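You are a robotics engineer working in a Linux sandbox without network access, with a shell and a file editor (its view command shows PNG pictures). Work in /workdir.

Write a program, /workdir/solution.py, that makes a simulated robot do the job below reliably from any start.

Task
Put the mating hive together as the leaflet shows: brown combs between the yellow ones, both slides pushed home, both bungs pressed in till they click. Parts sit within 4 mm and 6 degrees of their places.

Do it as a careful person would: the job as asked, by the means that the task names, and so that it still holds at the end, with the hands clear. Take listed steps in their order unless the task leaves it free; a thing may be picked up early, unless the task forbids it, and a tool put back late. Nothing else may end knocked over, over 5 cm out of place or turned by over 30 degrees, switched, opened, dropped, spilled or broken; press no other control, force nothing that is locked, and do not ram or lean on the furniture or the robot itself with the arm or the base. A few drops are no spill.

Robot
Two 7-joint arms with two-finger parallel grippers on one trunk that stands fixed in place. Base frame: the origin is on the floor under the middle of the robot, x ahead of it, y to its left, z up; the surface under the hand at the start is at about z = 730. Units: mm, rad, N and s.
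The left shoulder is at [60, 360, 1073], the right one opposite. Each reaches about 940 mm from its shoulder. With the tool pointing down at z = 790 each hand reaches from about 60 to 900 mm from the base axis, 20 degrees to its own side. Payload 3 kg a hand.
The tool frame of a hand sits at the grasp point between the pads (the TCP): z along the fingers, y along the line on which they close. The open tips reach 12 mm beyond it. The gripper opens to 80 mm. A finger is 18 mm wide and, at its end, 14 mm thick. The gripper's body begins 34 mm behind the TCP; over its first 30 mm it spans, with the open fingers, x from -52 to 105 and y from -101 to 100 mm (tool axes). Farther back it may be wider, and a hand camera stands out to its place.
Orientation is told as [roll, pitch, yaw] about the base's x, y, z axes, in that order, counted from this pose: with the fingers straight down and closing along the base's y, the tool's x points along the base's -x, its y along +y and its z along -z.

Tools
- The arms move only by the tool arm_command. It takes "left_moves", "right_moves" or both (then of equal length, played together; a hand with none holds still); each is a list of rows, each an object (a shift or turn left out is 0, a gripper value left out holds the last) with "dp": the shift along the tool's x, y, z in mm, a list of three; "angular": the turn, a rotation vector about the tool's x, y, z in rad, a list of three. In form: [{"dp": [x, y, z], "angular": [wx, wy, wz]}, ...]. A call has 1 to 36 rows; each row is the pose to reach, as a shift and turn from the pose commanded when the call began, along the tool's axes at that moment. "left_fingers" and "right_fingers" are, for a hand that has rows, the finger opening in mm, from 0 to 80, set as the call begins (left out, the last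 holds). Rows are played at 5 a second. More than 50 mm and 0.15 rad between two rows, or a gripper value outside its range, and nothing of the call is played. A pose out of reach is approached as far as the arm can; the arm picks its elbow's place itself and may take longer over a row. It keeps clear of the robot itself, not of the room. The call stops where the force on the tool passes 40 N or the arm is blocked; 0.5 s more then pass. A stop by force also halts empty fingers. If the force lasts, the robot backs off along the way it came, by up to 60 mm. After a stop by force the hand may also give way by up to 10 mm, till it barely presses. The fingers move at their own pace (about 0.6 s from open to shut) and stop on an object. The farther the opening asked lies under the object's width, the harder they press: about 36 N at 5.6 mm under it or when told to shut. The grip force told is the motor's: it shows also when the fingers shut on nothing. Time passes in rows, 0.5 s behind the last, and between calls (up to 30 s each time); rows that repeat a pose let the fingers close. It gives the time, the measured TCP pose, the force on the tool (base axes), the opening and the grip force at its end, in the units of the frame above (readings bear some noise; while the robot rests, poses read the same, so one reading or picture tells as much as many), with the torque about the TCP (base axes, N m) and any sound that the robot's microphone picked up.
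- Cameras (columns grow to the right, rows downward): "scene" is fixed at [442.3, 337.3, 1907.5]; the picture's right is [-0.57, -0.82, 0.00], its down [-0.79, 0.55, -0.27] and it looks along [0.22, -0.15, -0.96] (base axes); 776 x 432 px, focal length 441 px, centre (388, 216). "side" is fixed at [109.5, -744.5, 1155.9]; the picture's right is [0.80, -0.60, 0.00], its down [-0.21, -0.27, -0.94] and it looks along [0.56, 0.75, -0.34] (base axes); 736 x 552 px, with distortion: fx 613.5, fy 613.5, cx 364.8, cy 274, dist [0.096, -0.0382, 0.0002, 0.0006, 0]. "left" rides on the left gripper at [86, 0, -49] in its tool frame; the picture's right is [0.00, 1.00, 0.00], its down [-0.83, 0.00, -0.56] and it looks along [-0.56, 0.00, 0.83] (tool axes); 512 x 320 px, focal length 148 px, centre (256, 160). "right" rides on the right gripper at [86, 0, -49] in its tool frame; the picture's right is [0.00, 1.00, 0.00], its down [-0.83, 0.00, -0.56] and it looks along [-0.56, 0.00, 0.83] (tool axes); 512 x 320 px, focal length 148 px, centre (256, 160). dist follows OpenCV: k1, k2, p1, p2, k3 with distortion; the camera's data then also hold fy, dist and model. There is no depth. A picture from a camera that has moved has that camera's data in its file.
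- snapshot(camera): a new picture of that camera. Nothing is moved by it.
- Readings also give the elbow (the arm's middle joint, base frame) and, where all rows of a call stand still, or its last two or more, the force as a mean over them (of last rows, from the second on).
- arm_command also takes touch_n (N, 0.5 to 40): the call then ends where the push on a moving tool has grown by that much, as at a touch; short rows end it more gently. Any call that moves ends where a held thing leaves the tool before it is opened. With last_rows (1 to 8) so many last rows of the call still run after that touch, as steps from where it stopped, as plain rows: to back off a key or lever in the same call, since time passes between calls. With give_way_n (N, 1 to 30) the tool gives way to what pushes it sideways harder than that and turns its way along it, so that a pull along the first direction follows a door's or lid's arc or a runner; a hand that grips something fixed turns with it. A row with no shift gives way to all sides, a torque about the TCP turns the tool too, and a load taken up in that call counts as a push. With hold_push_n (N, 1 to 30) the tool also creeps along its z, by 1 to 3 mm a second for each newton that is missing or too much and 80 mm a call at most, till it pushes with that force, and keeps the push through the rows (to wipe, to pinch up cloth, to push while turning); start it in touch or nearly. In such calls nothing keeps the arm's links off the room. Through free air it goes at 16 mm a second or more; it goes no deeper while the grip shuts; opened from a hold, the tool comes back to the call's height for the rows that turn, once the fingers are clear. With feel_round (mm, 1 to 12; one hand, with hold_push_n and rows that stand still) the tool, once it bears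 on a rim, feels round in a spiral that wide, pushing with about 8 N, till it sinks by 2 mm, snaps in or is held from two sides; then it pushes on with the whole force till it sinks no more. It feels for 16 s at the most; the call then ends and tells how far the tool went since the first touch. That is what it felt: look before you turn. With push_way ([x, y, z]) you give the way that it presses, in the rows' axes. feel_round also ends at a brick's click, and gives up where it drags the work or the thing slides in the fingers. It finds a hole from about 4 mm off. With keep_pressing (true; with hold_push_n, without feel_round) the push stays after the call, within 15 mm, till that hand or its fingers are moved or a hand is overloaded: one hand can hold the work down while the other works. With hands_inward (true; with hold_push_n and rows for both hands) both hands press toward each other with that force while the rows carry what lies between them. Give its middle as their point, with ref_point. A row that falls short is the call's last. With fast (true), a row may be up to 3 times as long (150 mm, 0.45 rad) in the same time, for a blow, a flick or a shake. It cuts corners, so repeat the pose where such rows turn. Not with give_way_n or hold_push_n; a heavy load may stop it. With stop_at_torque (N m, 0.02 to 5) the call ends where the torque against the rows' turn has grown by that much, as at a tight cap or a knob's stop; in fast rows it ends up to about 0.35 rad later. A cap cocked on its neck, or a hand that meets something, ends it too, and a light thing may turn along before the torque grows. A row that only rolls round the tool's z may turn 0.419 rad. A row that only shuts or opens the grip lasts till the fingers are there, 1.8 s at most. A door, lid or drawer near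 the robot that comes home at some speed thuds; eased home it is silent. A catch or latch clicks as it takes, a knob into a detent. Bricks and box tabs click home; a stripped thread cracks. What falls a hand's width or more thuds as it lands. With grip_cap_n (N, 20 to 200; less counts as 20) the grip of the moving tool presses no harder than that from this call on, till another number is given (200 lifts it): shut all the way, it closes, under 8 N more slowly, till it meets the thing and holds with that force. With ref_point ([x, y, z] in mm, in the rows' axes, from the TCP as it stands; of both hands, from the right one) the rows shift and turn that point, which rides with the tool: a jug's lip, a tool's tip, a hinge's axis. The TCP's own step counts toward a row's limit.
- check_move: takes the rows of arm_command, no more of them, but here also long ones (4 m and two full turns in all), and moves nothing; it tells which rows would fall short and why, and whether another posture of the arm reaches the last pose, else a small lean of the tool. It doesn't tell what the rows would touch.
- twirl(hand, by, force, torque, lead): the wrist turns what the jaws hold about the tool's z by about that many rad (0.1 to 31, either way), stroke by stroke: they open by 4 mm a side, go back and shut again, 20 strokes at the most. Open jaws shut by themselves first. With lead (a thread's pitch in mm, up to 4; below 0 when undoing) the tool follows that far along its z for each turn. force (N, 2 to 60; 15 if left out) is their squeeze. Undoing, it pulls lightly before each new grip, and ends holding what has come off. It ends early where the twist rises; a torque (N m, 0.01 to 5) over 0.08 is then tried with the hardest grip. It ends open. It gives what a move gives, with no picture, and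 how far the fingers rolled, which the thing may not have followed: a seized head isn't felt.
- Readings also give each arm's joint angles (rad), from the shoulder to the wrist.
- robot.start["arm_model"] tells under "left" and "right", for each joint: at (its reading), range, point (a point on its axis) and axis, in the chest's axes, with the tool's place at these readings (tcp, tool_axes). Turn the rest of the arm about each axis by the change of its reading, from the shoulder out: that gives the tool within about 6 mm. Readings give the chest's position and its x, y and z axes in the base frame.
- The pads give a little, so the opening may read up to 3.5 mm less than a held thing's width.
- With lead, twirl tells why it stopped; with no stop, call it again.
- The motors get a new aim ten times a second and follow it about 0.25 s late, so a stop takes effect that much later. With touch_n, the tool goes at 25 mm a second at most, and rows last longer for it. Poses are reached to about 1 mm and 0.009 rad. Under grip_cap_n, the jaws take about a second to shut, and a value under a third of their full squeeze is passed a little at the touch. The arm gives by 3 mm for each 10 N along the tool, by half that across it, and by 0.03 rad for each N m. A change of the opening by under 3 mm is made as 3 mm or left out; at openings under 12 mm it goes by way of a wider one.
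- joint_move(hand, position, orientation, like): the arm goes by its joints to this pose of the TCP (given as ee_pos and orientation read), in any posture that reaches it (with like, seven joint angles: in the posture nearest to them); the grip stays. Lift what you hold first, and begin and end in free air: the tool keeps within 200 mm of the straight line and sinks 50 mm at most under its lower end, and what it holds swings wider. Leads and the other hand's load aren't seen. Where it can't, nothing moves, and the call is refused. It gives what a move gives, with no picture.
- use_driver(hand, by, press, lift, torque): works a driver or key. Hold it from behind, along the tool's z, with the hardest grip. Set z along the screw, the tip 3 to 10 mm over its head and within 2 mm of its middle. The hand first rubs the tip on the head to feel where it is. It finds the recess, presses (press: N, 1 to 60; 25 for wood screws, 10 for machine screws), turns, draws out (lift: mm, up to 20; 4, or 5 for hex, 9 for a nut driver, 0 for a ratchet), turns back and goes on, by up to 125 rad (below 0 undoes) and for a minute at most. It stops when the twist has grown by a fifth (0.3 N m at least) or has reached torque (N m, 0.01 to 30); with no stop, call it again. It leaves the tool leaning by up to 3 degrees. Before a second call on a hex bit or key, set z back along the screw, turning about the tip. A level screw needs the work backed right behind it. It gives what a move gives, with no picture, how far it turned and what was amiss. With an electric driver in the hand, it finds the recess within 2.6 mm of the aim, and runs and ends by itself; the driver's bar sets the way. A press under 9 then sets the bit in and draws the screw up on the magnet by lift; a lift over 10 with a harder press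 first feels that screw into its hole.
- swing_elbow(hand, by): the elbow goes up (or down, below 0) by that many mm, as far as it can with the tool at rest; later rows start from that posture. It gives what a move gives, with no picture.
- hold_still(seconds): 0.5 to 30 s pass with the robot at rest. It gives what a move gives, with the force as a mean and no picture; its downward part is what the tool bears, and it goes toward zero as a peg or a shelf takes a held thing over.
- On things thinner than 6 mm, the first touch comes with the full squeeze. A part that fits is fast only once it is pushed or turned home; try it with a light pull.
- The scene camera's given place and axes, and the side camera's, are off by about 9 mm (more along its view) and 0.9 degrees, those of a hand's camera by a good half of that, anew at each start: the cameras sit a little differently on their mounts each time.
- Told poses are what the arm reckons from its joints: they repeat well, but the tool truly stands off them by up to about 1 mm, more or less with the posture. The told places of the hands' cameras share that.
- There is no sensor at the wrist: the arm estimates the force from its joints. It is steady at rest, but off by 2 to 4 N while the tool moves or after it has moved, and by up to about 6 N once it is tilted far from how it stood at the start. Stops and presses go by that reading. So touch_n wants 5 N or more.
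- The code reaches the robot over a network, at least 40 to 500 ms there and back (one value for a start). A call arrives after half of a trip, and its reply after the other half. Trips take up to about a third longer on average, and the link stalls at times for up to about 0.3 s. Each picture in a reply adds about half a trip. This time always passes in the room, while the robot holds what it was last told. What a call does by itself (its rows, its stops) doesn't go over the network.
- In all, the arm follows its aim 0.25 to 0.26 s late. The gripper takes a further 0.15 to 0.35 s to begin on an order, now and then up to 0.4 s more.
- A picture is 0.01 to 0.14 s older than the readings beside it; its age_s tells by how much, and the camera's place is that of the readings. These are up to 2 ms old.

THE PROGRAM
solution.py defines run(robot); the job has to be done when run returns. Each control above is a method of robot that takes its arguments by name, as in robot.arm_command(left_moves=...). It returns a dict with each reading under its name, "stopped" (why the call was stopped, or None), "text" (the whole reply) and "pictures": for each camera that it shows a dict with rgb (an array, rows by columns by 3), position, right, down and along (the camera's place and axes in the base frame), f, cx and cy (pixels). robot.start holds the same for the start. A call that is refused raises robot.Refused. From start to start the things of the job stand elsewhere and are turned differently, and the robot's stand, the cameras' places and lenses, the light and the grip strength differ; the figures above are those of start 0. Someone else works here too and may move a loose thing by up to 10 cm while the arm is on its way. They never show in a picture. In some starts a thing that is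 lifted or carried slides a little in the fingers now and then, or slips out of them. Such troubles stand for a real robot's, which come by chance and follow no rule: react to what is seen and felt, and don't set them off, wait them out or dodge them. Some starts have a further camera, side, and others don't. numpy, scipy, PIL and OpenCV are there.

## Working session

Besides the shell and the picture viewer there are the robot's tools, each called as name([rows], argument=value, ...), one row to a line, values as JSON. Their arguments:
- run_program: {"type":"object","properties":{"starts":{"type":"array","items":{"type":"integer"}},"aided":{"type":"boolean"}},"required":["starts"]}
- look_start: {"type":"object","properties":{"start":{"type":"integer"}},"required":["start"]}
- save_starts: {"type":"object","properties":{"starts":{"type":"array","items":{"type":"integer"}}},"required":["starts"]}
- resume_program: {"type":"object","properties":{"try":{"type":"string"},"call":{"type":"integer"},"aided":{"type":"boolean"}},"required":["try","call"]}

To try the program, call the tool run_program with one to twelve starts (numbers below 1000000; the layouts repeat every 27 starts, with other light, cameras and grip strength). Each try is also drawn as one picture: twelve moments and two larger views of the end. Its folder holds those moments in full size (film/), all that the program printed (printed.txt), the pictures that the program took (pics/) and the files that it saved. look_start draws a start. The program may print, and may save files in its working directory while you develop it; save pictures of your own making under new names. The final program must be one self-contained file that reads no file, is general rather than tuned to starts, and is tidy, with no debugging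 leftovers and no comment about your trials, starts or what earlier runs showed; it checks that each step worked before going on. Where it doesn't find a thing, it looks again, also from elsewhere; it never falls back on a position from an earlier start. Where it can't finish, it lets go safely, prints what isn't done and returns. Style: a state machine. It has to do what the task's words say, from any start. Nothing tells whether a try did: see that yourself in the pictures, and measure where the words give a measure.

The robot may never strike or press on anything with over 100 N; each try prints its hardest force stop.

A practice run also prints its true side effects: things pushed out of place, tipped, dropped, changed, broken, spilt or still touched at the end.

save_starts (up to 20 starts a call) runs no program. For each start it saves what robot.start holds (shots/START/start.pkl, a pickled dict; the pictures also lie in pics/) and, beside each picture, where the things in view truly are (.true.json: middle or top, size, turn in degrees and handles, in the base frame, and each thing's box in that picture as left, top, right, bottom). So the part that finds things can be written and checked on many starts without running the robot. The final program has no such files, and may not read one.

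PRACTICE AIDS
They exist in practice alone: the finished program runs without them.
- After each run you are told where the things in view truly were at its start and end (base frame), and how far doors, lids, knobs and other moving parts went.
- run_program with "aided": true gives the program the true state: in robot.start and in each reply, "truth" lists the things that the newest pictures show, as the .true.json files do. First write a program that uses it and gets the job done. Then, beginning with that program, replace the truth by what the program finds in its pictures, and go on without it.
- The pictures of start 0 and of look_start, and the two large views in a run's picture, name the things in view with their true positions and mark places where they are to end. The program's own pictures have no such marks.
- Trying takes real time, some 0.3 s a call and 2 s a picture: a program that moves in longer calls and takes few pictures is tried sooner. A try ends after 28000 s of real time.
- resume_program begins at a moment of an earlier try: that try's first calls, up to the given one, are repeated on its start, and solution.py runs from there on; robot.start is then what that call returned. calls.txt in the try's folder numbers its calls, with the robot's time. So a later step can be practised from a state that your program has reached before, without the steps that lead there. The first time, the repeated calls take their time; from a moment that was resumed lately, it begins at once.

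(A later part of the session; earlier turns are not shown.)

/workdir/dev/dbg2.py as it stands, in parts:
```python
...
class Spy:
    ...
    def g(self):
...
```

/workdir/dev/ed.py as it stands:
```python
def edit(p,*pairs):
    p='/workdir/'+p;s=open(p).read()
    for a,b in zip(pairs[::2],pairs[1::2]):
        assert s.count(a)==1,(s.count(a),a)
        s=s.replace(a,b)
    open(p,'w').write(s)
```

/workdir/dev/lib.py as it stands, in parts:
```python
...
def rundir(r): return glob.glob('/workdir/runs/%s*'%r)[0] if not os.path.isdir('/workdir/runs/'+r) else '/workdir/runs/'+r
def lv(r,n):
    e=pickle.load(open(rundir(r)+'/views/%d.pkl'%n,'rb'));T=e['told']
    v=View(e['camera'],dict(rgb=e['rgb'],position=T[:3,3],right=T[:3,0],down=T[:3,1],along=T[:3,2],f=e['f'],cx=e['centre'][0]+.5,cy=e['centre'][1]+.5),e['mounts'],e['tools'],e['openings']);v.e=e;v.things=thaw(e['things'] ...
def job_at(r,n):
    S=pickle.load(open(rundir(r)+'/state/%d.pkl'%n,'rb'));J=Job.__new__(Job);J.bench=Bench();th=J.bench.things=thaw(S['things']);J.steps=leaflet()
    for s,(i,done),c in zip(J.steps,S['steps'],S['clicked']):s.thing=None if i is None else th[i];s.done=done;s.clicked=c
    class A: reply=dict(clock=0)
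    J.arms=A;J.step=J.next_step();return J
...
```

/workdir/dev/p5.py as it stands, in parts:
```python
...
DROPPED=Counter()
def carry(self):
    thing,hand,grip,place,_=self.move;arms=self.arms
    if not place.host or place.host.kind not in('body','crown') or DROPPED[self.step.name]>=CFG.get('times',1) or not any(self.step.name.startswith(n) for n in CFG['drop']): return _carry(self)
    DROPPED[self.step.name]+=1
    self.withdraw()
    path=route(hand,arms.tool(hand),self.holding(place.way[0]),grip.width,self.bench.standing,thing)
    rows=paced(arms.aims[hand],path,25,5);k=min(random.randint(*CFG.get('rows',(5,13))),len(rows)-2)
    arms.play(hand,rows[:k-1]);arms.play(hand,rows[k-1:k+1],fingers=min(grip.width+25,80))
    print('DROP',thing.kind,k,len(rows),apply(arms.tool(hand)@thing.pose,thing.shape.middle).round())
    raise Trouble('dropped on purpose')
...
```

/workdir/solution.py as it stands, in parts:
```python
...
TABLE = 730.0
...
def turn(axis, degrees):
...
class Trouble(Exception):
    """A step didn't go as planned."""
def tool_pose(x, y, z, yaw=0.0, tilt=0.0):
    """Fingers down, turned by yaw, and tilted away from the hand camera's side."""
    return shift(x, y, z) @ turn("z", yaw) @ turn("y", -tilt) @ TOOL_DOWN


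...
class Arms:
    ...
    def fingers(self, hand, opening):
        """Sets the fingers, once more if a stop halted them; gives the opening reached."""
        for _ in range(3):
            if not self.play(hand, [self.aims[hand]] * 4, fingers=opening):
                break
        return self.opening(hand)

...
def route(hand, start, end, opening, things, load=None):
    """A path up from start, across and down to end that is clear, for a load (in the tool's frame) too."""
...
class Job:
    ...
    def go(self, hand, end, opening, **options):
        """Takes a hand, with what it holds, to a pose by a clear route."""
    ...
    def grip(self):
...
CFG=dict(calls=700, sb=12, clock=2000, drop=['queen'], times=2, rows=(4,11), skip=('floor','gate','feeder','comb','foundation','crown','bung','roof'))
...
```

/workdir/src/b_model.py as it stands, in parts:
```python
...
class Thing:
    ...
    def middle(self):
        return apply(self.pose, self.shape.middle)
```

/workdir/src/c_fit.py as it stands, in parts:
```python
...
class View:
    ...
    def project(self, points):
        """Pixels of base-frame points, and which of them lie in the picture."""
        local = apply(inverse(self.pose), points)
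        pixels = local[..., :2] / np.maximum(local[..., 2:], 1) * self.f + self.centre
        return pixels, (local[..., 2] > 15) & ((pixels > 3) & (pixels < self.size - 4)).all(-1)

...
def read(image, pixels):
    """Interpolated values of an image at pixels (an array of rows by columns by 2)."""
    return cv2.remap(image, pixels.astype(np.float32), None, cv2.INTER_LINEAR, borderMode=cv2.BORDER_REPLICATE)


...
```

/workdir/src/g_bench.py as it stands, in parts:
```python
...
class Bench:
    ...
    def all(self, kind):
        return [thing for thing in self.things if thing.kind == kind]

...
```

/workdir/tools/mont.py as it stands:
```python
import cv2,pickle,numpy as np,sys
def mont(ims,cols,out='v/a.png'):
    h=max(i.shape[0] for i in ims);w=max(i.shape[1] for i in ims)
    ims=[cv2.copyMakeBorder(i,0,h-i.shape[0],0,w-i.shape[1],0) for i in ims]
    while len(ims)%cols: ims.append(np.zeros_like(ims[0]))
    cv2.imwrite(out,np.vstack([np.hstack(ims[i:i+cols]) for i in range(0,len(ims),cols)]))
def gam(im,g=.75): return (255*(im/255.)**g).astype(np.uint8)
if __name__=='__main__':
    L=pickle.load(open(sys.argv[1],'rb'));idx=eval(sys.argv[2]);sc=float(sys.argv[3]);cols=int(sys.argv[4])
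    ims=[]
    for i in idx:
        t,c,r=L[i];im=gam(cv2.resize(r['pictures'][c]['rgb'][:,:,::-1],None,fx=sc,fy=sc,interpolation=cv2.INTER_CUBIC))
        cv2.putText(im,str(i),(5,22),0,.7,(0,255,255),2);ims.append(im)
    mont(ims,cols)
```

run_program(starts=[122,127,129,138,120,124], aided=true)

```text
start 122: the program ran to its end; ended at 218 s after 83 calls; force stops 0; side effects: none; picture: runs/040_start122/film.png
truly, at the start (base frame, mm): hive body middle [830.0, 91.0, 792.0], turned -104.0 degrees; floor slide middle [620.0, 101.0, 740.0], turned -94.0 degrees; entrance slide middle [618.0, -94.0, 735.0], turned 55.0 degrees; queen grid middle [651.0, -226.0, 788.0], turned -87.0 degrees; syrup feeder middle [707.0, -458.0, 779.0], turned -39.0 degrees; foundation frame middle [606.0, 349.0, 794.0], turned -88.0 degrees; comb frame middle [602.0, 469.0, 794.0], turned -88.0 degrees; comb frame middle [605.0, 389.0, 794.0], turned -88.0 degrees; comb frame middle [608.0, 309.0, 794.0], turned -88.0 degrees; foundation frame middle [603.0, 429.0, 794.0], turned -88.0 degrees; crown board middle [804.0, 439.0, 743.0], turned -108.0 degrees; hive roof middle [951.0, -239.0, 775.0], turned -24.0 degrees; cork bung middle [585.0, -357.0, 741.0], turned 7.0 degrees; cork bung middle [719.0, -347.0, 741.0], turned -144.0 degrees; slotted block middle [650.0, -200.0, 743.0], turned -87.0 degrees; frame rack middle [605.0, 389.0, 783.0], turned -88.0 degrees
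truly, at the end (base frame, mm): hive body middle [785.0, 29.0, 792.0], turned -105.0 degrees; floor slide middle [620.0, 101.0, 740.0], turned -94.0 degrees; entrance slide middle [618.0, -94.0, 735.0], turned 55.0 degrees; queen grid middle [772.0, -19.0, 768.0], turned -15.0 degrees; syrup feeder middle [707.0, -458.0, 779.0], turned -39.0 degrees; foundation frame middle [606.0, 349.0, 794.0], turned -88.0 degrees; comb frame middle [602.0, 469.0, 794.0], turned -88.0 degrees; comb frame middle [605.0, 389.0, 794.0], turned -88.0 degrees; comb frame middle [608.0, 309.0, 794.0], turned -88.0 degrees; foundation frame middle [603.0, 429.0, 794.0], turned -88.0 degrees; crown board middle [804.0, 439.0, 743.0], turned -108.0 degrees; hive roof middle [951.0, -239.0, 775.0], turned -24.0 degrees; cork bung middle [585.0, -357.0, 741.0], turned 7.0 degrees; cork bung middle [719.0, -347.0, 741.0], turned -144.0 degrees; frame rack middle [605.0, 389.0, 783.0], turned -88.0 degrees; slotted block middle [650.0, -200.0, 743.0], turned -87.0 degrees

start 127: the program ran to its end; ended at 259 s after 83 calls; force stops 0; side effects: none; picture: runs/040_start127/film.png
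truly, at the start (base frame, mm): hive body middle [818.0, 22.0, 792.0], turned -89.0 degrees; floor slide middle [618.0, 12.0, 740.0], turned -75.0 degrees; entrance slide middle [650.0, -161.0, 772.0], turned -87.0 degrees; queen grid middle [653.0, -225.0, 788.0], turned -87.0 degrees; syrup feeder middle [694.0, -345.0, 779.0], turned -98.0 degrees; foundation frame middle [634.0, 255.0, 794.0], turned -78.0 degrees; comb frame middle [610.0, 373.0, 794.0], turned -78.0 degrees; comb frame middle [626.0, 295.0, 794.0], turned -78.0 degrees; comb frame middle [642.0, 216.0, 794.0], turned -78.0 degrees; foundation frame middle [618.0, 334.0, 794.0], turned -78.0 degrees; crown board middle [834.0, 363.0, 743.0], turned -79.0 degrees; hive roof middle [949.0, -300.0, 775.0], turned -23.0 degrees; cork bung middle [590.0, -317.0, 741.0], turned -6.0 degrees; cork bung middle [725.0, -470.0, 741.0], turned 7.0 degrees; slotted block middle [652.0, -199.0, 743.0], turned -87.0 degrees; frame rack middle [626.0, 295.0, 783.0], turned -78.0 degrees
truly, at the end (base frame, mm): hive body middle [787.0, 37.0, 792.0], turned -80.0 degrees; floor slide middle [618.0, 12.0, 740.0], turned -75.0 degrees; entrance slide middle [651.0, -162.0, 774.0], turned -87.0 degrees; queen grid middle [720.0, -152.0, 772.0], turned -107.0 degrees; syrup feeder middle [694.0, -345.0, 779.0], turned -98.0 degrees; foundation frame middle [634.0, 255.0, 794.0], turned -78.0 degrees; comb frame middle [610.0, 373.0, 794.0], turned -78.0 degrees; comb frame middle [626.0, 295.0, 794.0], turned -78.0 degrees; comb frame middle [642.0, 216.0, 794.0], turned -78.0 degrees; foundation frame middle [618.0, 334.0, 794.0], turned -78.0 degrees; crown board middle [834.0, 363.0, 743.0], turned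 -79.0 degrees; hive roof middle [949.0, -300.0, 775.0], turned -23.0 degrees; cork bung middle [590.0, -317.0, 741.0], turned -6.0 degrees; cork bung middle [725.0, -470.0, 741.0], turned 7.0 degrees; frame rack middle [626.0, 295.0, 783.0], turned -78.0 degrees; slotted block middle [652.0, -197.0, 743.0], turned -87.0 degrees

start 129: the program ran to its end; ended at 225 s after 84 calls; force stops 0; side effects: none; picture: runs/040_start129/film.png
truly, at the start (base frame, mm): hive body middle [863.0, 23.0, 792.0], turned -88.0 degrees; floor slide middle [632.0, 38.0, 740.0], turned -90.0 degrees; entrance slide middle [673.0, -158.0, 743.0], turned 113.0 degrees; queen grid middle [661.0, -265.0, 788.0], turned -98.0 degrees; syrup feeder middle [671.0, -510.0, 779.0], turned 81.0 degrees; foundation frame middle [631.0, 226.0, 794.0], turned -88.0 degrees; comb frame middle [628.0, 346.0, 794.0], turned -88.0 degrees; comb frame middle [630.0, 266.0, 794.0], turned -88.0 degrees; comb frame middle [633.0, 186.0, 794.0], turned -88.0 degrees; foundation frame middle [629.0, 306.0, 794.0], turned -88.0 degrees; crown board middle [799.0, 355.0, 743.0], turned -92.0 degrees; hive roof middle [924.0, -347.0, 775.0], turned 127.0 degrees; cork bung middle [685.0, -353.0, 741.0], turned 178.0 degrees; cork bung middle [670.0, -432.0, 741.0], turned 22.0 degrees; frame rack middle [630.0, 266.0, 783.0], turned -88.0 degrees; slotted block middle [664.0, -239.0, 743.0], turned -98.0 degrees
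truly, at the end (base frame, mm): hive body middle [801.0, 7.0, 792.0], turned -90.0 degrees; floor slide middle [632.0, 38.0, 740.0], turned -90.0 degrees; entrance slide middle [673.0, -158.0, 743.0], turned 113.0 degrees; queen grid middle [790.0, -213.0, 766.0], turned -31.0 degrees; syrup feeder middle [671.0, -510.0, 779.0], turned 81.0 degrees; foundation frame middle [631.0, 226.0, 794.0], turned -88.0 degrees; comb frame middle [628.0, 346.0, 794.0], turned -88.0 degrees; comb frame middle [630.0, 266.0, 794.0], turned -88.0 degrees; comb frame middle [633.0, 186.0, 794.0], turned -88.0 degrees; foundation frame middle [629.0, 306.0, 794.0], turned -88.0 degrees; crown board middle [799.0, 355.0, 743.0], turned -92.0 degrees; hive roof middle [924.0, -347.0, 775.0], turned 127.0 degrees; cork bung middle [685.0, -353.0, 741.0], turned 178.0 degrees; cork bung middle [670.0, -432.0, 741.0], turned 22.0 degrees; frame rack middle [630.0, 266.0, 783.0], turned -88.0 degrees; slotted block middle [664.0, -240.0, 743.0], turned -98.0 degrees

start 138: the program ran to its end; ended at 316 s after 93 calls; force stops 0; side effects: none; picture: runs/040_start138/film.png
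truly, at the start (base frame, mm): hive body middle [832.0, 29.0, 792.0], turned 86.0 degrees; floor slide middle [646.0, 17.0, 740.0], turned -84.0 degrees; entrance slide middle [623.0, -206.0, 751.0], turned 83.0 degrees; queen grid middle [597.0, -272.0, 788.0], turned -93.0 degrees; syrup feeder middle [669.0, -558.0, 779.0], turned -104.0 degrees; foundation frame middle [637.0, 258.0, 794.0], turned -89.0 degrees; comb frame middle [636.0, 378.0, 794.0], turned -89.0 degrees; comb frame middle [637.0, 298.0, 794.0], turned -89.0 degrees; comb frame middle [638.0, 218.0, 794.0], turned -89.0 degrees; foundation frame middle [636.0, 338.0, 794.0], turned -89.0 degrees; crown board middle [818.0, 366.0, 743.0], turned -91.0 degrees; hive roof middle [893.0, -363.0, 775.0], turned 115.0 degrees; cork bung middle [624.0, -335.0, 741.0], turned 63.0 degrees; cork bung middle [556.0, -365.0, 741.0], turned -7.0 degrees; slotted block middle [599.0, -245.0, 743.0], turned -93.0 degrees; frame rack middle [637.0, 298.0, 783.0], turned -89.0 degrees
truly, at the end (base frame, mm): hive body middle [820.0, 0.0, 792.0], turned -85.0 degrees; floor slide middle [646.0, 17.0, 740.0], turned -84.0 degrees; entrance slide middle [623.0, -206.0, 751.0], turned 83.0 degrees; queen grid middle [695.0, -297.0, 748.0], turned 170.0 degrees; syrup feeder middle [669.0, -558.0, 779.0], turned -104.0 degrees; foundation frame middle [637.0, 258.0, 794.0], turned -89.0 degrees; comb frame middle [636.0, 378.0, 794.0], turned -89.0 degrees; comb frame middle [637.0, 298.0, 794.0], turned -89.0 degrees; comb frame middle [638.0, 218.0, 794.0], turned -89.0 degrees; foundation frame middle [636.0, 338.0, 794.0], turned -89.0 degrees; crown board middle [818.0, 366.0, 743.0], turned -91.0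 degrees; hive roof middle [893.0, -363.0, 775.0], turned 115.0 degrees; cork bung middle [624.0, -335.0, 741.0], turned 63.0 degrees; cork bung middle [556.0, -365.0, 741.0], turned -7.0 degrees; frame rack middle [637.0, 298.0, 783.0], turned -89.0 degrees; slotted block middle [599.0, -245.0, 743.0], turned -93.0 degrees

start 120: the program ran to its end; ended at 260 s after 91 calls; force stops 0; side effects: none; picture: runs/040_start120/film.png
truly, at the start (base frame, mm): hive body middle [828.0, -85.0, 792.0], turned -93.0 degrees; floor slide middle [629.0, -34.0, 740.0], turned -78.0 degrees; entrance slide middle [680.0, -240.0, 735.0], turned 112.0 degrees; queen grid middle [636.0, -349.0, 788.0], turned -102.0 degrees; syrup feeder middle [583.0, -424.0, 779.0], turned -86.0 degrees; foundation frame middle [621.0, 216.0, 794.0], turned -93.0 degrees; comb frame middle [629.0, 335.0, 794.0], turned -93.0 degrees; comb frame middle [624.0, 255.0, 794.0], turned -93.0 degrees; comb frame middle [619.0, 176.0, 794.0], turned -93.0 degrees; foundation frame middle [626.0, 295.0, 794.0], turned -93.0 degrees; crown board middle [820.0, 255.0, 743.0], turned -84.0 degrees; hive roof middle [864.0, -445.0, 775.0], turned -70.0 degrees; cork bung middle [587.0, -500.0, 741.0], turned 10.0 degrees; cork bung middle [673.0, -496.0, 741.0], turned -39.0 degrees; frame rack middle [624.0, 255.0, 783.0], turned -93.0 degrees; slotted block middle [641.0, -323.0, 743.0], turned -102.0 degrees
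truly, at the end (base frame, mm): hive body middle [807.0, -65.0, 792.0], turned -80.0 degrees; floor slide middle [629.0, -34.0, 740.0], turned -78.0 degrees; entrance slide middle [691.0, -241.0, 735.0], turned 118.0 degrees; queen grid middle [687.0, -188.0, 743.0], turned 102.0 degrees; syrup feeder middle [583.0, -424.0, 779.0], turned -86.0 degrees; foundation frame middle [621.0, 216.0, 794.0], turned -93.0 degrees; comb frame middle [629.0, 335.0, 794.0], turned -93.0 degrees; comb frame middle [624.0, 255.0, 794.0], turned -93.0 degrees; comb frame middle [619.0, 176.0, 794.0], turned -93.0 degrees; foundation frame middle [626.0, 295.0, 794.0], turned -93.0 degrees; crown board middle [820.0, 255.0, 743.0], turned -84.0 degrees; hive roof middle [864.0, -445.0, 775.0], turned -70.0 degrees; cork bung middle [587.0, -500.0, 741.0], turned 10.0 degrees; cork bung middle [673.0, -496.0, 741.0], turned -39.0 degrees; frame rack middle [624.0, 255.0, 783.0], turned -93.0 degrees; slotted block middle [641.0, -322.0, 743.0], turned -102.0 degrees

start 124: the program ran to its end; ended at 205 s after 83 calls; force stops 0; side effects: none; picture: runs/040_start124/film.png
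truly, at the start (base frame, mm): hive body middle [808.0, 29.0, 792.0], turned -89.0 degrees; floor slide middle [611.0, 1.0, 740.0], turned -92.0 degrees; entrance slide middle [661.0, -168.0, 772.0], turned -107.0 degrees; queen grid middle [642.0, -229.0, 788.0], turned -107.0 degrees; syrup feeder middle [587.0, -341.0, 779.0], turned -92.0 degrees; foundation frame middle [612.0, 228.0, 794.0], turned -90.0 degrees; comb frame middle [612.0, 348.0, 794.0], turned -90.0 degrees; comb frame middle [612.0, 268.0, 794.0], turned -90.0 degrees; comb frame middle [613.0, 188.0, 794.0], turned -90.0 degrees; foundation frame middle [612.0, 308.0, 794.0], turned -90.0 degrees; crown board middle [809.0, 401.0, 743.0], turned 101.0 degrees; hive roof middle [916.0, -346.0, 775.0], turned 130.0 degrees; cork bung middle [680.0, -320.0, 741.0], turned -20.0 degrees; cork bung middle [697.0, -401.0, 741.0], turned -124.0 degrees; slotted block middle [650.0, -204.0, 743.0], turned -107.0 degrees; frame rack middle [612.0, 268.0, 783.0], turned -90.0 degrees
truly, at the end (base frame, mm): hive body middle [780.0, 8.0, 792.0], turned -90.0 degrees; floor slide middle [611.0, 1.0, 740.0], turned -92.0 degrees; entrance slide middle [660.0, -168.0, 772.0], turned -107.0 degrees; queen grid middle [751.0, -201.0, 749.0], turned 1.0 degrees; syrup feeder middle [587.0, -341.0, 779.0], turned -92.0 degrees; foundation frame middle [612.0, 228.0, 794.0], turned -90.0 degrees; comb frame middle [612.0, 348.0, 794.0], turned -90.0 degrees; comb frame middle [612.0, 268.0, 794.0], turned -90.0 degrees; comb frame middle [613.0, 188.0, 794.0], turned -90.0 degrees; foundation frame middle [612.0, 308.0, 794.0], turned -90.0 degrees; crown board middle [809.0, 401.0, 743.0], turned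 101.0 degrees; hive roof middle [916.0, -346.0, 775.0], turned 130.0 degrees; cork bung middle [680.0, -320.0, 741.0], turned -20.0 degrees; cork bung middle [697.0, -401.0, 741.0], turned -124.0 degrees; frame rack middle [612.0, 268.0, 783.0], turned -90.0 degrees; slotted block middle [650.0, -204.0, 743.0], turned -107.0 degrees
```

```bash
cd /workdir && dev/sd 040 170
```

```text
== /workdir/runs/040_start120/log.txt
#24 APPROACH queen grid: the body isnt where it was
#27    TRUE [(body, [896.0, -104.0, 792.0], -90.0, 0), (grid, [636.0, -349.0, 788.0], -102.0, 2)]
#54    plan body right (896.7 -121.6 730.0 y-90.2 l0.0) -> (810.0 -80.0 730.0 y-80.0 l0.0) grip [ 90. -62. 103.] tilt 15
#67    plan grid right (636.2 -346.7 735.8 y-102.4 l1.7) -> (820.9 -140.9 747.0 y-79.9 l0.0) grip [ 0.  0. 96.] tilt 10
#70 DROP grid 7 18 [ 676. -303.  919.]
#77    TRUE [(grid, [676.0, -240.0, 763.0], 102.0, 116)]
#80    fallen v[83, 85, 87, 89] grid (735.5 -178.3 749.2 y-68.6 l93.0) m0.75 w0.55 p1.70 err[-2.4 -0.5  3.5] yaw-68/102 tilt102 True
#89 PLAN queen grid: no way to do it
#89    TRUE [(grid, [687.0, -188.0, 743.0], 102.0, 102)]
#90 PLAN queen grid: no way to do it
#90 GIVEN UP queen grid
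== /workdir/runs/040_start122/log.txt
#41 DROP grid 11 15 [737. -90. 919.]
#48    TRUE [(grid, [772.0, -19.0, 768.0], -15.0, 69)]
#51    fallen v[53, 55, 57, 59] grid (723.6 -8.0 754.1 y165.5 l72.2) m0.70 w0.65 p0.81 err[-0.4 -1.2  1.9] yaw165/-15 tilt69 True
#59 PLAN queen grid: no way to do it
#59    TRUE [(grid, [772.0, -19.0, 768.0], -15.0, 69)]
#83 PLAN queen grid: no way to do it
#83 GIVEN UP queen grid
== /workdir/runs/040_start124/log.txt
#41 DROP grid 6 15 [ 667. -200.  918.]
#48    TRUE [(grid, [751.0, -201.0, 749.0], 0.0, 90)]
#51    fallen v[53, 55, 57, 59] grid (800.2 -197.2 734.5 y0.4 l73.5) m0.78 w0.71 p1.54 err[-0.6  2.8  0.2] yaw0/1 tilt90 True
#59 PLAN queen grid: no way to do it
#59    TRUE [(grid, [751.0, -201.0, 749.0], 1.0, 90)]
#83 PLAN queen grid: no way to do it
#83 GIVEN UP queen grid
== /workdir/runs/040_start127/log.txt
#40 DROP grid 4 16 [ 652. -224.  909.]
#47    TRUE [(grid, [649.0, -226.0, 788.0], -87.0, 4)]
#51    fallen v[53, 55, 57, 59] grid (648.9 -222.1 735.2 y-86.9 l3.1) m0.79 w0.74 p1.52 err[-0.4  1.1 -0.9] yaw-86/-87 tilt4 True
#59    plan grid right (648.9 -222.1 735.2 y-86.9 l3.1) -> (801.1 -41.1 746.9 y-80.0 l0.0) grip [ 0.  0. 96.] tilt 10
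#63 DROP grid 10 17 [ 727. -130.  919.]
#70    TRUE [(grid, [717.0, -138.0, 782.0], -82.0, 6)]
#73    fallen v[75, 77, 79, 81] grid (768.8 -166.5 770.7 y-106.6 l90.7) m0.74 w0.69 p1.56 err[-0.9  0.9 -1.9] yaw-106/-107 tilt37 True
#81 PLAN queen grid: no way to do it
#81    TRUE [(grid, [720.0, -152.0, 772.0], -107.0, 37)]
#82 PLAN queen grid: no way to do it
#82 GIVEN UP queen grid
== /workdir/runs/040_start129/log.txt
#41 DROP grid 9 16 [ 728. -173.  918.]
#48    TRUE [(grid, [804.0, -214.0, 785.0], -43.0, 38)]
#51    fallen v[54, 56, 58, 60] grid (757.5 -193.4 730.1 y149.5 l46.3) m0.75 w0.71 p1.83 err[-0.2  0.4  0.1] yaw149/-31 tilt47 True
#60 PLAN queen grid: no way to do it
#60    TRUE [(grid, [790.0, -213.0, 766.0], -31.0, 47)]
#84 PLAN queen grid: no way to do it
#84 GIVEN UP queen grid
== /workdir/runs/040_start138/log.txt
#45 DRAG queen grid: the body isnt where it was
#51    TRUE [(body, [926.0, -33.0, 792.0], -139.0, 0), (grid, [597.0, -272.0, 788.0], -93.0, 2)]
#55    plan body right (912.3 -44.6 730.0 y-139.1 l0.0) -> (820.0 -20.0 730.0 y-85.0 l0.0) grip [ 90. -62. 103.] tilt 15
#70    plan grid right (596.6 -270.2 736.2 y-93.0 l1.5) -> (825.2 -80.3 746.9 y94.5 l0.1) grip [ 0.  0. 97.] tilt 20
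#73 DROP grid 8 47 [ 615. -255.  940.]
#80    TRUE [(grid, [695.0, -297.0, 748.0], 170.0, 90)]
#83    fallen v[85, 87, 89, 91] grid (742.8 -305.0 734.2 y-4.0 l74.9) m0.73 w0.67 p2.11 err[-1.7  0.7 -0.3] yaw-3/170 tilt90 True
#91 PLAN queen grid: no way to do it
#91    TRUE [(grid, [695.0, -297.0, 748.0], 170.0, 90)]
#92 PLAN queen grid: no way to do it
#92 GIVEN UP queen grid
```

```bash
cd /workdir && cat dev/lib.py | head -70; ls runs/040_start120/views | tr '\n' ' '
```

```text
import sys,pickle,time,glob,json,os
sys.path.insert(0,'/workdir/tools')
for _f in sorted(glob.glob('/workdir/src/[a-y]*.py')): exec(compile(open(_f).read(),_f,'exec'))
from mont import mont,gam
def fmt(T): return '(%.1f %.1f %.1f y%.1f l%.1f)'%(*T[:3,3],yaw_of(T),lean_of(T))
KIND={'hive body':'body','floor slide':'floor','entrance slide':'gate','queen grid':'grid','syrup feeder':'feeder','foundation frame':'foundation','comb frame':'comb','crown board':'crown','hive roof':'roof','cork bung':'bung','slotted block':'block','frame rack':'rack'}
def from_truth(L):
    out=[]
    for t in L:
        if t['name'] not in KIND: continue
        k=KIND[t['name']];R=turn('z',t['yaw'])@turn('y',-t['tilt'] if k=='gate' and t['tilt']<5 else t['tilt'] if k=='grid' else 0)
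        if k=='gate' and t['tilt']>5: R=turn('z',t['yaw'])@turn('y',t['tilt']*(1 if t['tilt']>80 else -1))
        out.append(Thing(k,shift(*t['centre'])@R@shift(*-SHAPES[k].middle)))
    return out
def truth(s):
    T={}
    for f in sorted(glob.glob(f'/workdir/shots/{s%27}/pics/*.true.json')):
        for t in json.load(open(f))['things']: T[(t['name'],tuple(t['centre']))]=t
    return from_truth(T.values())
def load_views(path,keep_mounts=False):
    L=pickle.load(open(path,'rb'));m={c:np.eye(4) for c in HANDS+('scene',)};V=[]
    for e in L:
        T=e['told'];v=View(e['camera'],dict(rgb=e['rgb'],position=T[:3,3],right=T[:3,0],down=T[:3,1],along=T[:3,2],f=e['f'],cx=e['centre'][0]+.5,cy=e['centre'][1]+.5),e['mounts'] if keep_mounts else m,e['tools'],e['openings']);v.e=e;V.append(v)
    return V
def start_views(s):
    st=pickle.load(open(f'/workdir/shots/{s}/start.pkl','rb'))
    class R: start=st
    a=Arms(R)
    return [View(c,st['pictures'][c],a.mounts,{h:a.tool(h) for h in HANDS},{h:80 for h in HANDS}) for c in('left','right','scene')]
def overlay(view,groups,sc=3,crop=None):
    im=gam(cv2.resize(np.clip(view.rgb,0,255).astype('u1')[:,:,::-1],None,fx=sc,fy=sc,interpolation=cv2.INTER_CUBIC))
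    allp=[]
    for g in groups:
        if g.view is not view: continue
        px=view.project(apply(view.place(g.thing),g.points))[0];w=g.pull(.8)[1]/g.trust;allp.append(px)
        for p,a in zip(px,w): cv2.circle(im,tuple(np.round(((p+.5)*sc-.5)*16).astype(int)),12,(0,255,0) if a>.4 else (255,0,255),-1,cv2.LINE_AA,4)
    if crop and allp:
        p=np.vstack(allp);a=np.maximum(p.min(0)-crop,0)*sc;b=(p.max(0)+crop)*sc;im=im[int(a[1]):int(b[1]),int(a[0]):int(b[0])]
    return im
def draw(view,things,sc=2,crop=None):
    G=[Edges(view,t,things,2) for t in things];return overlay(view,[g for g in G if len(g.index)],sc,crop)
def thaw(L):
    th=[Thing(k,p,r) for k,p,r,_,_ in L]
    for t,e in zip(th,L): t.host=None if e[3] is None else th[e[3]];t.hand=e[4]
    return th
def rundir(r): return glob.glob('/workdir/runs/%s*'%r)[0] if not os.path.isdir('/workdir/runs/'+r) else '/workdir/runs/'+r
def lv(r,n):
    e=pickle.load(open(rundir(r)+'/views/%d.pkl'%n,'rb'));T=e['told']
    v=View(e['camera'],dict(rgb=e['rgb'],position=T[:3,3],right=T[:3,0],down=T[:3,1],along=T[:3,2],f=e['f'],cx=e['centre'][0]+.5,cy=e['centre'][1]+.5),e['mounts'],e['tools'],e['openings']);v.e=e;v.things=thaw(e['things']);v.n=n;return v
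def job_at(r,n):
    S=pickle.load(open(rundir(r)+'/state/%d.pkl'%n,'rb'));J=Job.__new__(Job);J.bench=Bench();th=J.bench.things=thaw(S['things']);J.steps=leaflet()
    for s,(i,done),c in zip(J.steps,S['steps'],S['clicked']):s.thing=None if i is None else th[i];s.done=done;s.clicked=c
    class A: reply=dict(clock=0)
    J.arms=A;J.step=J.next_step();return J
Planner.edge=511.
10.pkl 12.pkl 15.pkl 17.pkl 19.pkl 21.pkl 23.pkl 26.pkl 27.pkl 28.pkl 30.pkl 31.pkl 34.pkl 36.pkl 38.pkl 4.pkl 40.pkl 42.pkl 45.pkl 47.pkl 49.pkl 51.pkl 53.pkl 56.pkl 57.pkl 59.pkl 6.pkl 66.pkl 67.pkl 69.pkl 70.pkl 72.pkl 78.pkl 8.pkl 83.pkl 85.pkl 87.pkl 89.pkl 90.pkl 
```

```bash
cd /workdir && cat > /tmp/v.py <<'EOF'
exec(open('/workdir/dev/lib.py').read())
ims=[]
for r,ns in (('040_start120',(83,87)),('040_start124',(53,57)),('040_start127',(75,79)),('040_start129',(54,58)),('040_start138',(85,89)),('040_start122',(53,57))):
    for n in ns:
        v=lv(r,n);im=gam(np.clip(v.rgb,0,255).astype('u1')[:,:,::-1].copy())
        J=job_at(r,max(int(os.path.basename(f)[:-4]) for f in glob.glob(rundir(r)+'/state/*')));g=J.bench.all('grid')[0]
        p=v.project(g.middle[None])[0][0].astype(int);a=np.clip(p-(85,70),0,(512-170,320-140));ims.append(cv2.resize(im[a[1]:a[1]+140,a[0]:a[0]+170],None,fx=2,fy=2,interpolation=cv2.INTER_CUBIC))
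cv2.imwrite('/tmp/o.png',np.vstack([np.hstack(ims[k:k+4]) for k in (0,4,8)]))
EOF
python /tmp/v.py
```

```text
Traceback (most recent call last):
  File "/tmp/v.py", line 6, in <module>
    J=job_at(r,max(int(os.path.basename(f)[:-4]) for f in glob.glob(rundir(r)+'/state/*')));g=J.bench.all('grid')[0]
                                                                                              ~~~~~~~~~~~~~~~~~~~^^^
IndexError: list index out of range
```

View /tmp/o.png

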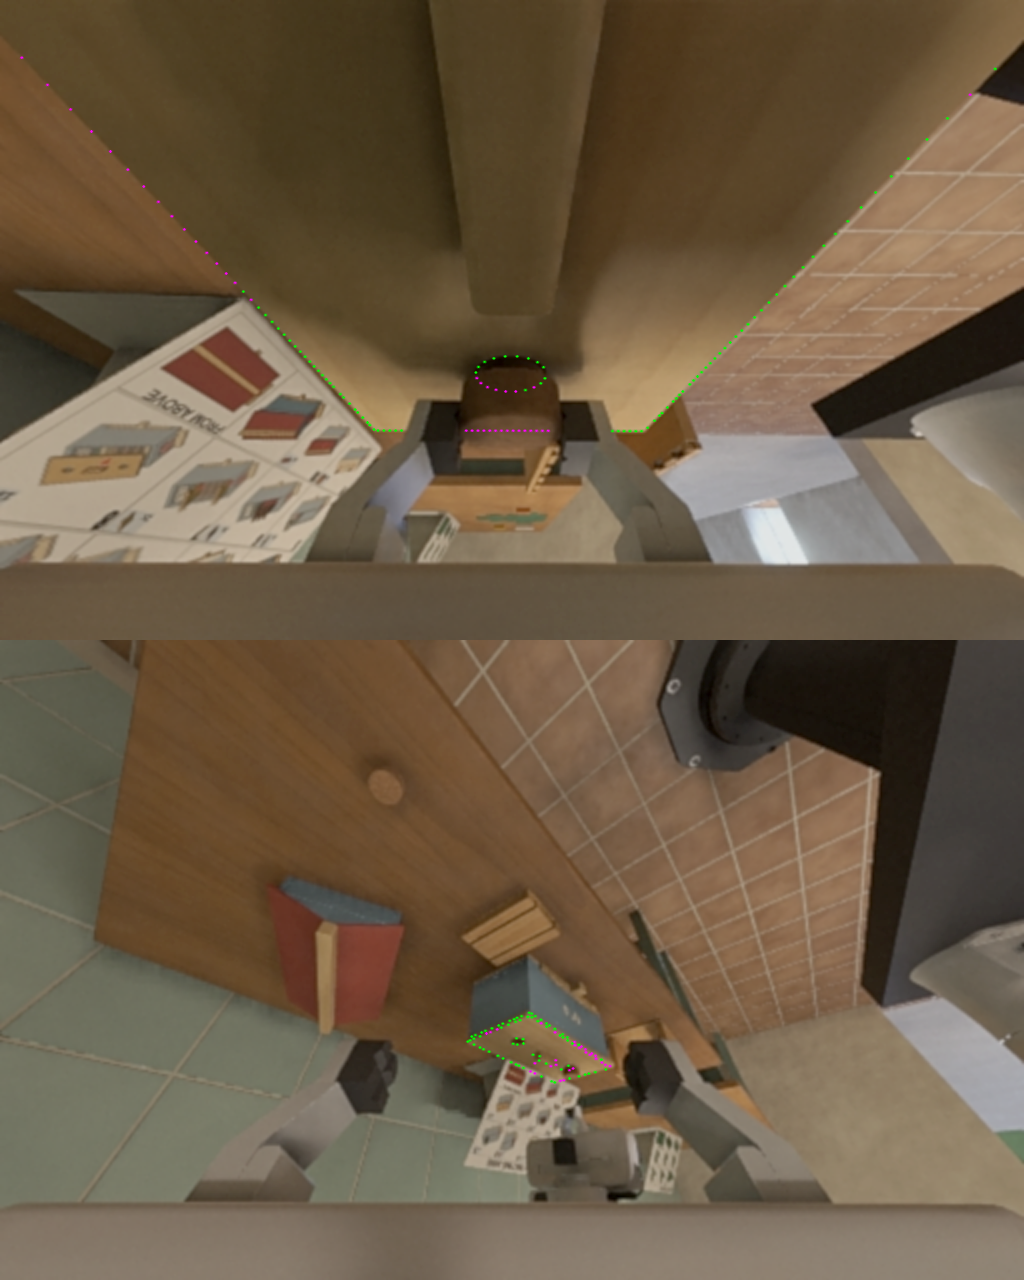

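```bash
cd /workdir && cat > /tmp/v.py <<'EOF'
exec(open('/workdir/dev/lib.py').read())
ims=[]
for r,ns,c in (('040_start120',(83,87),89),('040_start124',(53,57),59),('040_start127',(75,79),81),('040_start129',(54,58),60),('040_start138',(85,89),91),('040_start122',(53,57),59)):
    for n in ns:
        v=lv(r,n);im=gam(np.clip(v.rgb,0,255).astype('u1')[:,:,::-1].copy())
        J=job_at(r,c);g=J.bench.all('grid')[0]
        p=v.project(g.middle[None])[0][0].astype(int);a=np.clip(p-(85,70),0,(512-170,320-140));ims.append(cv2.resize(im[a[1]:a[1]+140,a[0]:a[0]+170],None,fx=2,fy=2,interpolation=cv2.INTER_CUBIC))
cv2.imwrite('/tmp/o2.png',np.vstack([np.hstack(ims[k:k+4]) for k in (0,4,8)]))
EOF
python /tmp/v.py
```

```text
(no output)
```

View /tmp/o2.png

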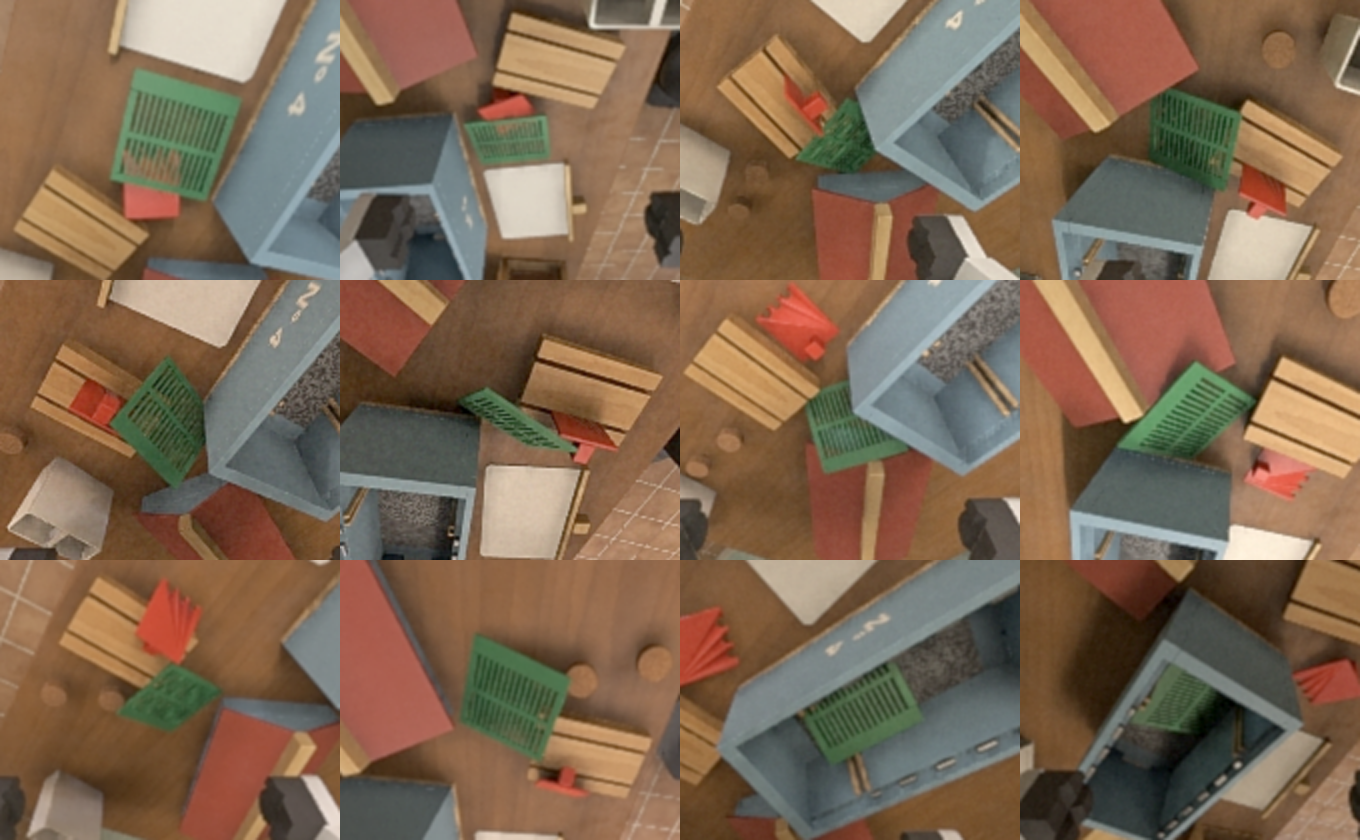

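```bash
cd /workdir && cat dev/slips.py; for r in 02 03; do python dev/slips.py $r; done 2>&1 | cut -c1-220 | tail -60
```

```text
import glob,re,sys,numpy as np
n=0
for d in sorted(glob.glob('/workdir/runs/%s*/log.txt'%(sys.argv[1] if len(sys.argv)>1 else ''))):
    L=open(d).read().splitlines();pick=None;c=0;out=[]
    for i,l in enumerate(L):
        if l.startswith('CARRY'):
            c+=1;name=l.split('[')[1].split(']')[0];t0=int(re.search(r' (\d+)s',l)[1])
            m=[re.search(r'\[([-\d.]+), ([-\d.]+), ([-\d.]+)\] F',x) for x in L[max(i-3,0):i]];m=[x for x in m if x]
            pick=np.array([float(x) for x in m[-1].groups()]) if m else None
        if 'held thing left' in l and l.startswith('     #'):
            m=re.search(r'#(\d+) (\d+)s \w (\d+)r.*?\[([-\d.]+), ([-\d.]+), ([-\d.]+)\] F.*row (\d+)',l)
            if m and pick is not None:
                p=np.array([float(x) for x in m.groups()[3:6]]);out.append('%s #%s +%ds row %s/%s up %.0f side %.0f'%(name,m[1],int(m[2])-t0,m[7],m[3],p[2]-pick[2],np.hypot(*(p-pick)[:2])))
    if c>5 or out: print(d.split('/')[-2],c,out)
026_start12 14 []
026_start17 22 ['crown board #428 +4s row 8/26 up 145 side 39', 'bung 1 #468 +4s row 6/29 up 128 side 0']
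026_start2 12 ['floor slide #63 +5s row 11/36 up 22 side 64', 'yellow frame by the grid #306 +5s row 6/36 up 128 side 1']
026_start3 13 []
027_start12 11 ['yellow frame by the entrance #330 +9s row 34/36 up 120 side 203']
027_start14 15 []
027_start5 14 []
028_start55 14 []
028_start56 14 []
028_start61 6 ['entrance slide #117 +6s row 13/25 up 138 side 152', 'feeder #221 +5s row 5/22 up 98 side 0']
028_start64 7 []
028_start65 20 []
028_start71 15 []
028_start72 15 ['bung 2 #386 +5s row 11/23 up 147 side 110']
028_start75 21 ['entrance slide #117 +5s row 15/34 up 190 side 114']
029_start20 6 []
030_start16 12 []
030_start19 13 []
030_start4 11 []
030_start8 16 ['brown comb 2 #310 +1s row 7/8 up 21 side 0', 'brown comb 3 #476 +2s row 6/8 up 17 side 0', 'bung 1 #925 +5s row 11/33 up 168 side 74']
031_start22 6 []
031_start24 13 ['queen grid #47 +4s row 4/17 up 88 side 0']
032_start74 20 ['entrance slide #119 +7s row 21/31 up 149 side 154', 'feeder #236 +4s row 8/23 up 137 side 29', 'crown board #406 +4s row 5/24 up 104 side 1']
032_start76 15 []
032_start77 15 []
032_start78 13 ['yellow frame by the grid #250 +7s row 20/20 up 120 side 321', 'yellow frame by the entrance #299 +5s row 14/18 up 117 side 208']
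032_start79 15 ['bung 2 #459 +5s row 10/24 up 146 side 90']
032_start80 13 []
032_start81 13 []
032_start83 18 ['feeder #191 +4s row 5/18 up 107 side 1', 'crown board #358 +4s row 4/27 up 85 side 1', 'bung 2 #437 +4s row 4/24 up 80 side 0']
032_start85 14 ['brown comb 1 #190 +2s row 8/8 up 22 side 0']
032_start87 14 []
032_start89 17 ['brown comb 3 #231 +3s row 8/8 up 22 side 0']
032_start91 14 []
033_start108 15 []
033_start109 14 ['bung 1 #327 +6s row 14/21 up 148 side 174']
033_start110 15 []
033_start112 12 []
033_start113 13 []
033_start114 13 []
033_start115 15 ['yellow frame by the grid #296 +2s row 6/8 up 20 side 1']
033_start116 13 []
033_start117 13 []
033_start118 15 ['floor slide #61 +4s row 6/15 up 127 side 3']
033_start119 14 []
037_start120 16 []
037_start121 13 []
037_start122 16 ['yellow frame by the entrance #292 +4s row 6/18 up 118 side 3']
037_start123 14 []
037_start124 13 []
037_start125 15 []
037_start126 16 []
037_start127 16 ['feeder #126 +4s row 7/18 up 137 side 28', 'brown comb 1 #194 +2s row 7/8 up 21 side 1']
037_start128 14 []
037_start129 15 ['feeder #182 +4s row 5/24 up 109 side 0']
037_start138 14 []
037_start144 14 []
039_start133 13 []
039_start135 13 []
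039_start142 13 []
```

```bash
cd /workdir && cat > /tmp/e1.py <<'EOF'
exec(open('dev/ed.py').read())
edit('dev/p5.py',"    path=route(","""    if CFG.get('spot') and DROPPED[self.step.name]>CFG.get('after',0):
        self.go(hand,tool_pose(CFG['spot'][0]+random.uniform(-15,15),CFG['spot'][1]+random.uniform(-30,30),TABLE+135,random.uniform(0,180),0)@turn('x',random.choice([-14,14])),grip.width,pace=25,spin=5)
        arms.fingers(hand,min(grip.width+40,80));print('DROP at spot');raise Trouble('dropped on purpose')
    path=route(""")
EOF
python /tmp/e1.py; ./mk2 "dict(calls=700, sb=12, clock=2000, drop=['queen'], times=2, spot=(590,-50), skip=('feeder','comb','foundation','crown','bung','roof'))"; cat dev/p5.py >> solution.py
```

```text
(no output)
```

run_program(starts=[122,129,124], aided=true)

```text
start 122: the program ran to its end; ended at 818 s after 320 calls; force stops 0; side effects: none; picture: runs/041_start122/film.png
truly, at the start (base frame, mm): hive body middle [830.0, 91.0, 792.0], turned -104.0 degrees; floor slide middle [620.0, 101.0, 740.0], turned -94.0 degrees; entrance slide middle [618.0, -94.0, 735.0], turned 55.0 degrees; queen grid middle [651.0, -226.0, 788.0], turned -87.0 degrees; syrup feeder middle [707.0, -458.0, 779.0], turned -39.0 degrees; foundation frame middle [606.0, 349.0, 794.0], turned -88.0 degrees; comb frame middle [602.0, 469.0, 794.0], turned -88.0 degrees; comb frame middle [605.0, 389.0, 794.0], turned -88.0 degrees; comb frame middle [608.0, 309.0, 794.0], turned -88.0 degrees; foundation frame middle [603.0, 429.0, 794.0], turned -88.0 degrees; crown board middle [804.0, 439.0, 743.0], turned -108.0 degrees; hive roof middle [951.0, -239.0, 775.0], turned -24.0 degrees; cork bung middle [585.0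, -357.0, 741.0], turned 7.0 degrees; cork bung middle [719.0, -347.0, 741.0], turned -144.0 degrees; slotted block middle [650.0, -200.0, 743.0], turned -87.0 degrees; frame rack middle [605.0, 389.0, 783.0], turned -88.0 degrees
truly, at the end (base frame, mm): hive body middle [730.0, 29.0, 792.0], turned -90.0 degrees; floor slide middle [708.0, 10.0, 748.0], turned -89.0 degrees; entrance slide middle [729.0, 161.0, 785.0], turned -90.0 degrees; queen grid middle [731.0, -49.0, 802.0], turned -90.0 degrees; syrup feeder middle [707.0, -458.0, 779.0], turned -39.0 degrees; foundation frame middle [606.0, 349.0, 794.0], turned -88.0 degrees; comb frame middle [602.0, 469.0, 794.0], turned -88.0 degrees; comb frame middle [605.0, 389.0, 794.0], turned -88.0 degrees; comb frame middle [608.0, 309.0, 794.0], turned -88.0 degrees; foundation frame middle [603.0, 429.0, 794.0], turned -88.0 degrees; crown board middle [804.0, 439.0, 743.0], turned -108.0 degrees; hive roof middle [951.0, -239.0, 775.0], turned -24.0 degrees; cork bung middle [585.0, -357.0, 741.0], turned 7.0 degrees; cork bung middle [719.0, -347.0, 741.0], turned -144.0 degrees; frame rack middle [605.0, 389.0, 783.0], turned -88.0 degrees; slotted block middle [650.0, -199.0, 743.0], turned -87.0 degrees

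start 129: the program ran to its end; ended at 925 s after 330 calls; force stops 0; side effects: none; picture: runs/041_start129/film.png
truly, at the start (base frame, mm): hive body middle [863.0, 23.0, 792.0], turned -88.0 degrees; floor slide middle [632.0, 38.0, 740.0], turned -90.0 degrees; entrance slide middle [673.0, -158.0, 743.0], turned 113.0 degrees; queen grid middle [661.0, -265.0, 788.0], turned -98.0 degrees; syrup feeder middle [671.0, -510.0, 779.0], turned 81.0 degrees; foundation frame middle [631.0, 226.0, 794.0], turned -88.0 degrees; comb frame middle [628.0, 346.0, 794.0], turned -88.0 degrees; comb frame middle [630.0, 266.0, 794.0], turned -88.0 degrees; comb frame middle [633.0, 186.0, 794.0], turned -88.0 degrees; foundation frame middle [629.0, 306.0, 794.0], turned -88.0 degrees; crown board middle [799.0, 355.0, 743.0], turned -92.0 degrees; hive roof middle [924.0, -347.0, 775.0], turned 127.0 degrees; cork bung middle [685.0, -353.0, 741.0], turned 178.0 degrees; cork bung middle [670.0, -432.0, 741.0], turned 22.0 degrees; frame rack middle [630.0, 266.0, 783.0], turned -88.0 degrees; slotted block middle [664.0, -239.0, 743.0], turned -98.0 degrees
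truly, at the end (base frame, mm): hive body middle [731.0, -12.0, 792.0], turned -90.0 degrees; floor slide middle [707.0, -31.0, 748.0], turned -90.0 degrees; entrance slide middle [732.0, 120.0, 785.0], turned -90.0 degrees; queen grid middle [567.0, -85.0, 732.0], turned -30.0 degrees; syrup feeder middle [671.0, -510.0, 779.0], turned 81.0 degrees; foundation frame middle [631.0, 226.0, 794.0], turned -88.0 degrees; comb frame middle [628.0, 346.0, 794.0], turned -88.0 degrees; comb frame middle [630.0, 266.0, 794.0], turned -88.0 degrees; comb frame middle [633.0, 186.0, 794.0], turned -88.0 degrees; foundation frame middle [629.0, 306.0, 794.0], turned -88.0 degrees; crown board middle [799.0, 355.0, 743.0], turned -92.0 degrees; hive roof middle [924.0, -347.0, 775.0], turned 127.0 degrees; cork bung middle [685.0, -353.0, 741.0], turned 178.0 degrees; cork bung middle [670.0, -432.0, 741.0], turned 22.0 degrees; frame rack middle [630.0, 266.0, 783.0], turned -88.0 degrees; slotted block middle [664.0, -239.0, 743.0], turned -98.0 degrees

start 124: the program ran to its end; ended at 762 s after 282 calls; force stops 0; side effects: none; picture: runs/041_start124/film.png
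truly, at the start (base frame, mm): hive body middle [808.0, 29.0, 792.0], turned -89.0 degrees; floor slide middle [611.0, 1.0, 740.0], turned -92.0 degrees; entrance slide middle [661.0, -168.0, 772.0], turned -107.0 degrees; queen grid middle [642.0, -229.0, 788.0], turned -107.0 degrees; syrup feeder middle [587.0, -341.0, 779.0], turned -92.0 degrees; foundation frame middle [612.0, 228.0, 794.0], turned -90.0 degrees; comb frame middle [612.0, 348.0, 794.0], turned -90.0 degrees; comb frame middle [612.0, 268.0, 794.0], turned -90.0 degrees; comb frame middle [613.0, 188.0, 794.0], turned -90.0 degrees; foundation frame middle [612.0, 308.0, 794.0], turned -90.0 degrees; crown board middle [809.0, 401.0, 743.0], turned 101.0 degrees; hive roof middle [916.0, -346.0, 775.0], turned 130.0 degrees; cork bung middle [680.0, -320.0, 741.0], turned -20.0 degrees; cork bung middle [697.0, -401.0, 741.0], turned -124.0 degrees; slotted block middle [650.0, -204.0, 743.0], turned -107.0 degrees; frame rack middle [612.0, 268.0, 783.0], turned -90.0 degrees
truly, at the end (base frame, mm): hive body middle [742.0, 18.0, 792.0], turned -95.0 degrees; floor slide middle [719.0, 2.0, 748.0], turned -95.0 degrees; entrance slide middle [754.0, 150.0, 785.0], turned -95.0 degrees; queen grid middle [546.0, 1.0, 732.0], turned 178.0 degrees; syrup feeder middle [587.0, -341.0, 779.0], turned -92.0 degrees; foundation frame middle [612.0, 228.0, 794.0], turned -90.0 degrees; comb frame middle [612.0, 348.0, 794.0], turned -90.0 degrees; comb frame middle [612.0, 268.0, 794.0], turned -90.0 degrees; comb frame middle [613.0, 188.0, 794.0], turned -90.0 degrees; foundation frame middle [612.0, 308.0, 794.0], turned -90.0 degrees; crown board middle [809.0, 401.0, 743.0], turned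 101.0 degrees; hive roof middle [916.0, -346.0, 775.0], turned 130.0 degrees; cork bung middle [680.0, -320.0, 741.0], turned -20.0 degrees; cork bung middle [697.0, -401.0, 741.0], turned -124.0 degrees; frame rack middle [612.0, 268.0, 783.0], turned -90.0 degrees; slotted block middle [649.0, -205.0, 743.0], turned -107.0 degrees
```

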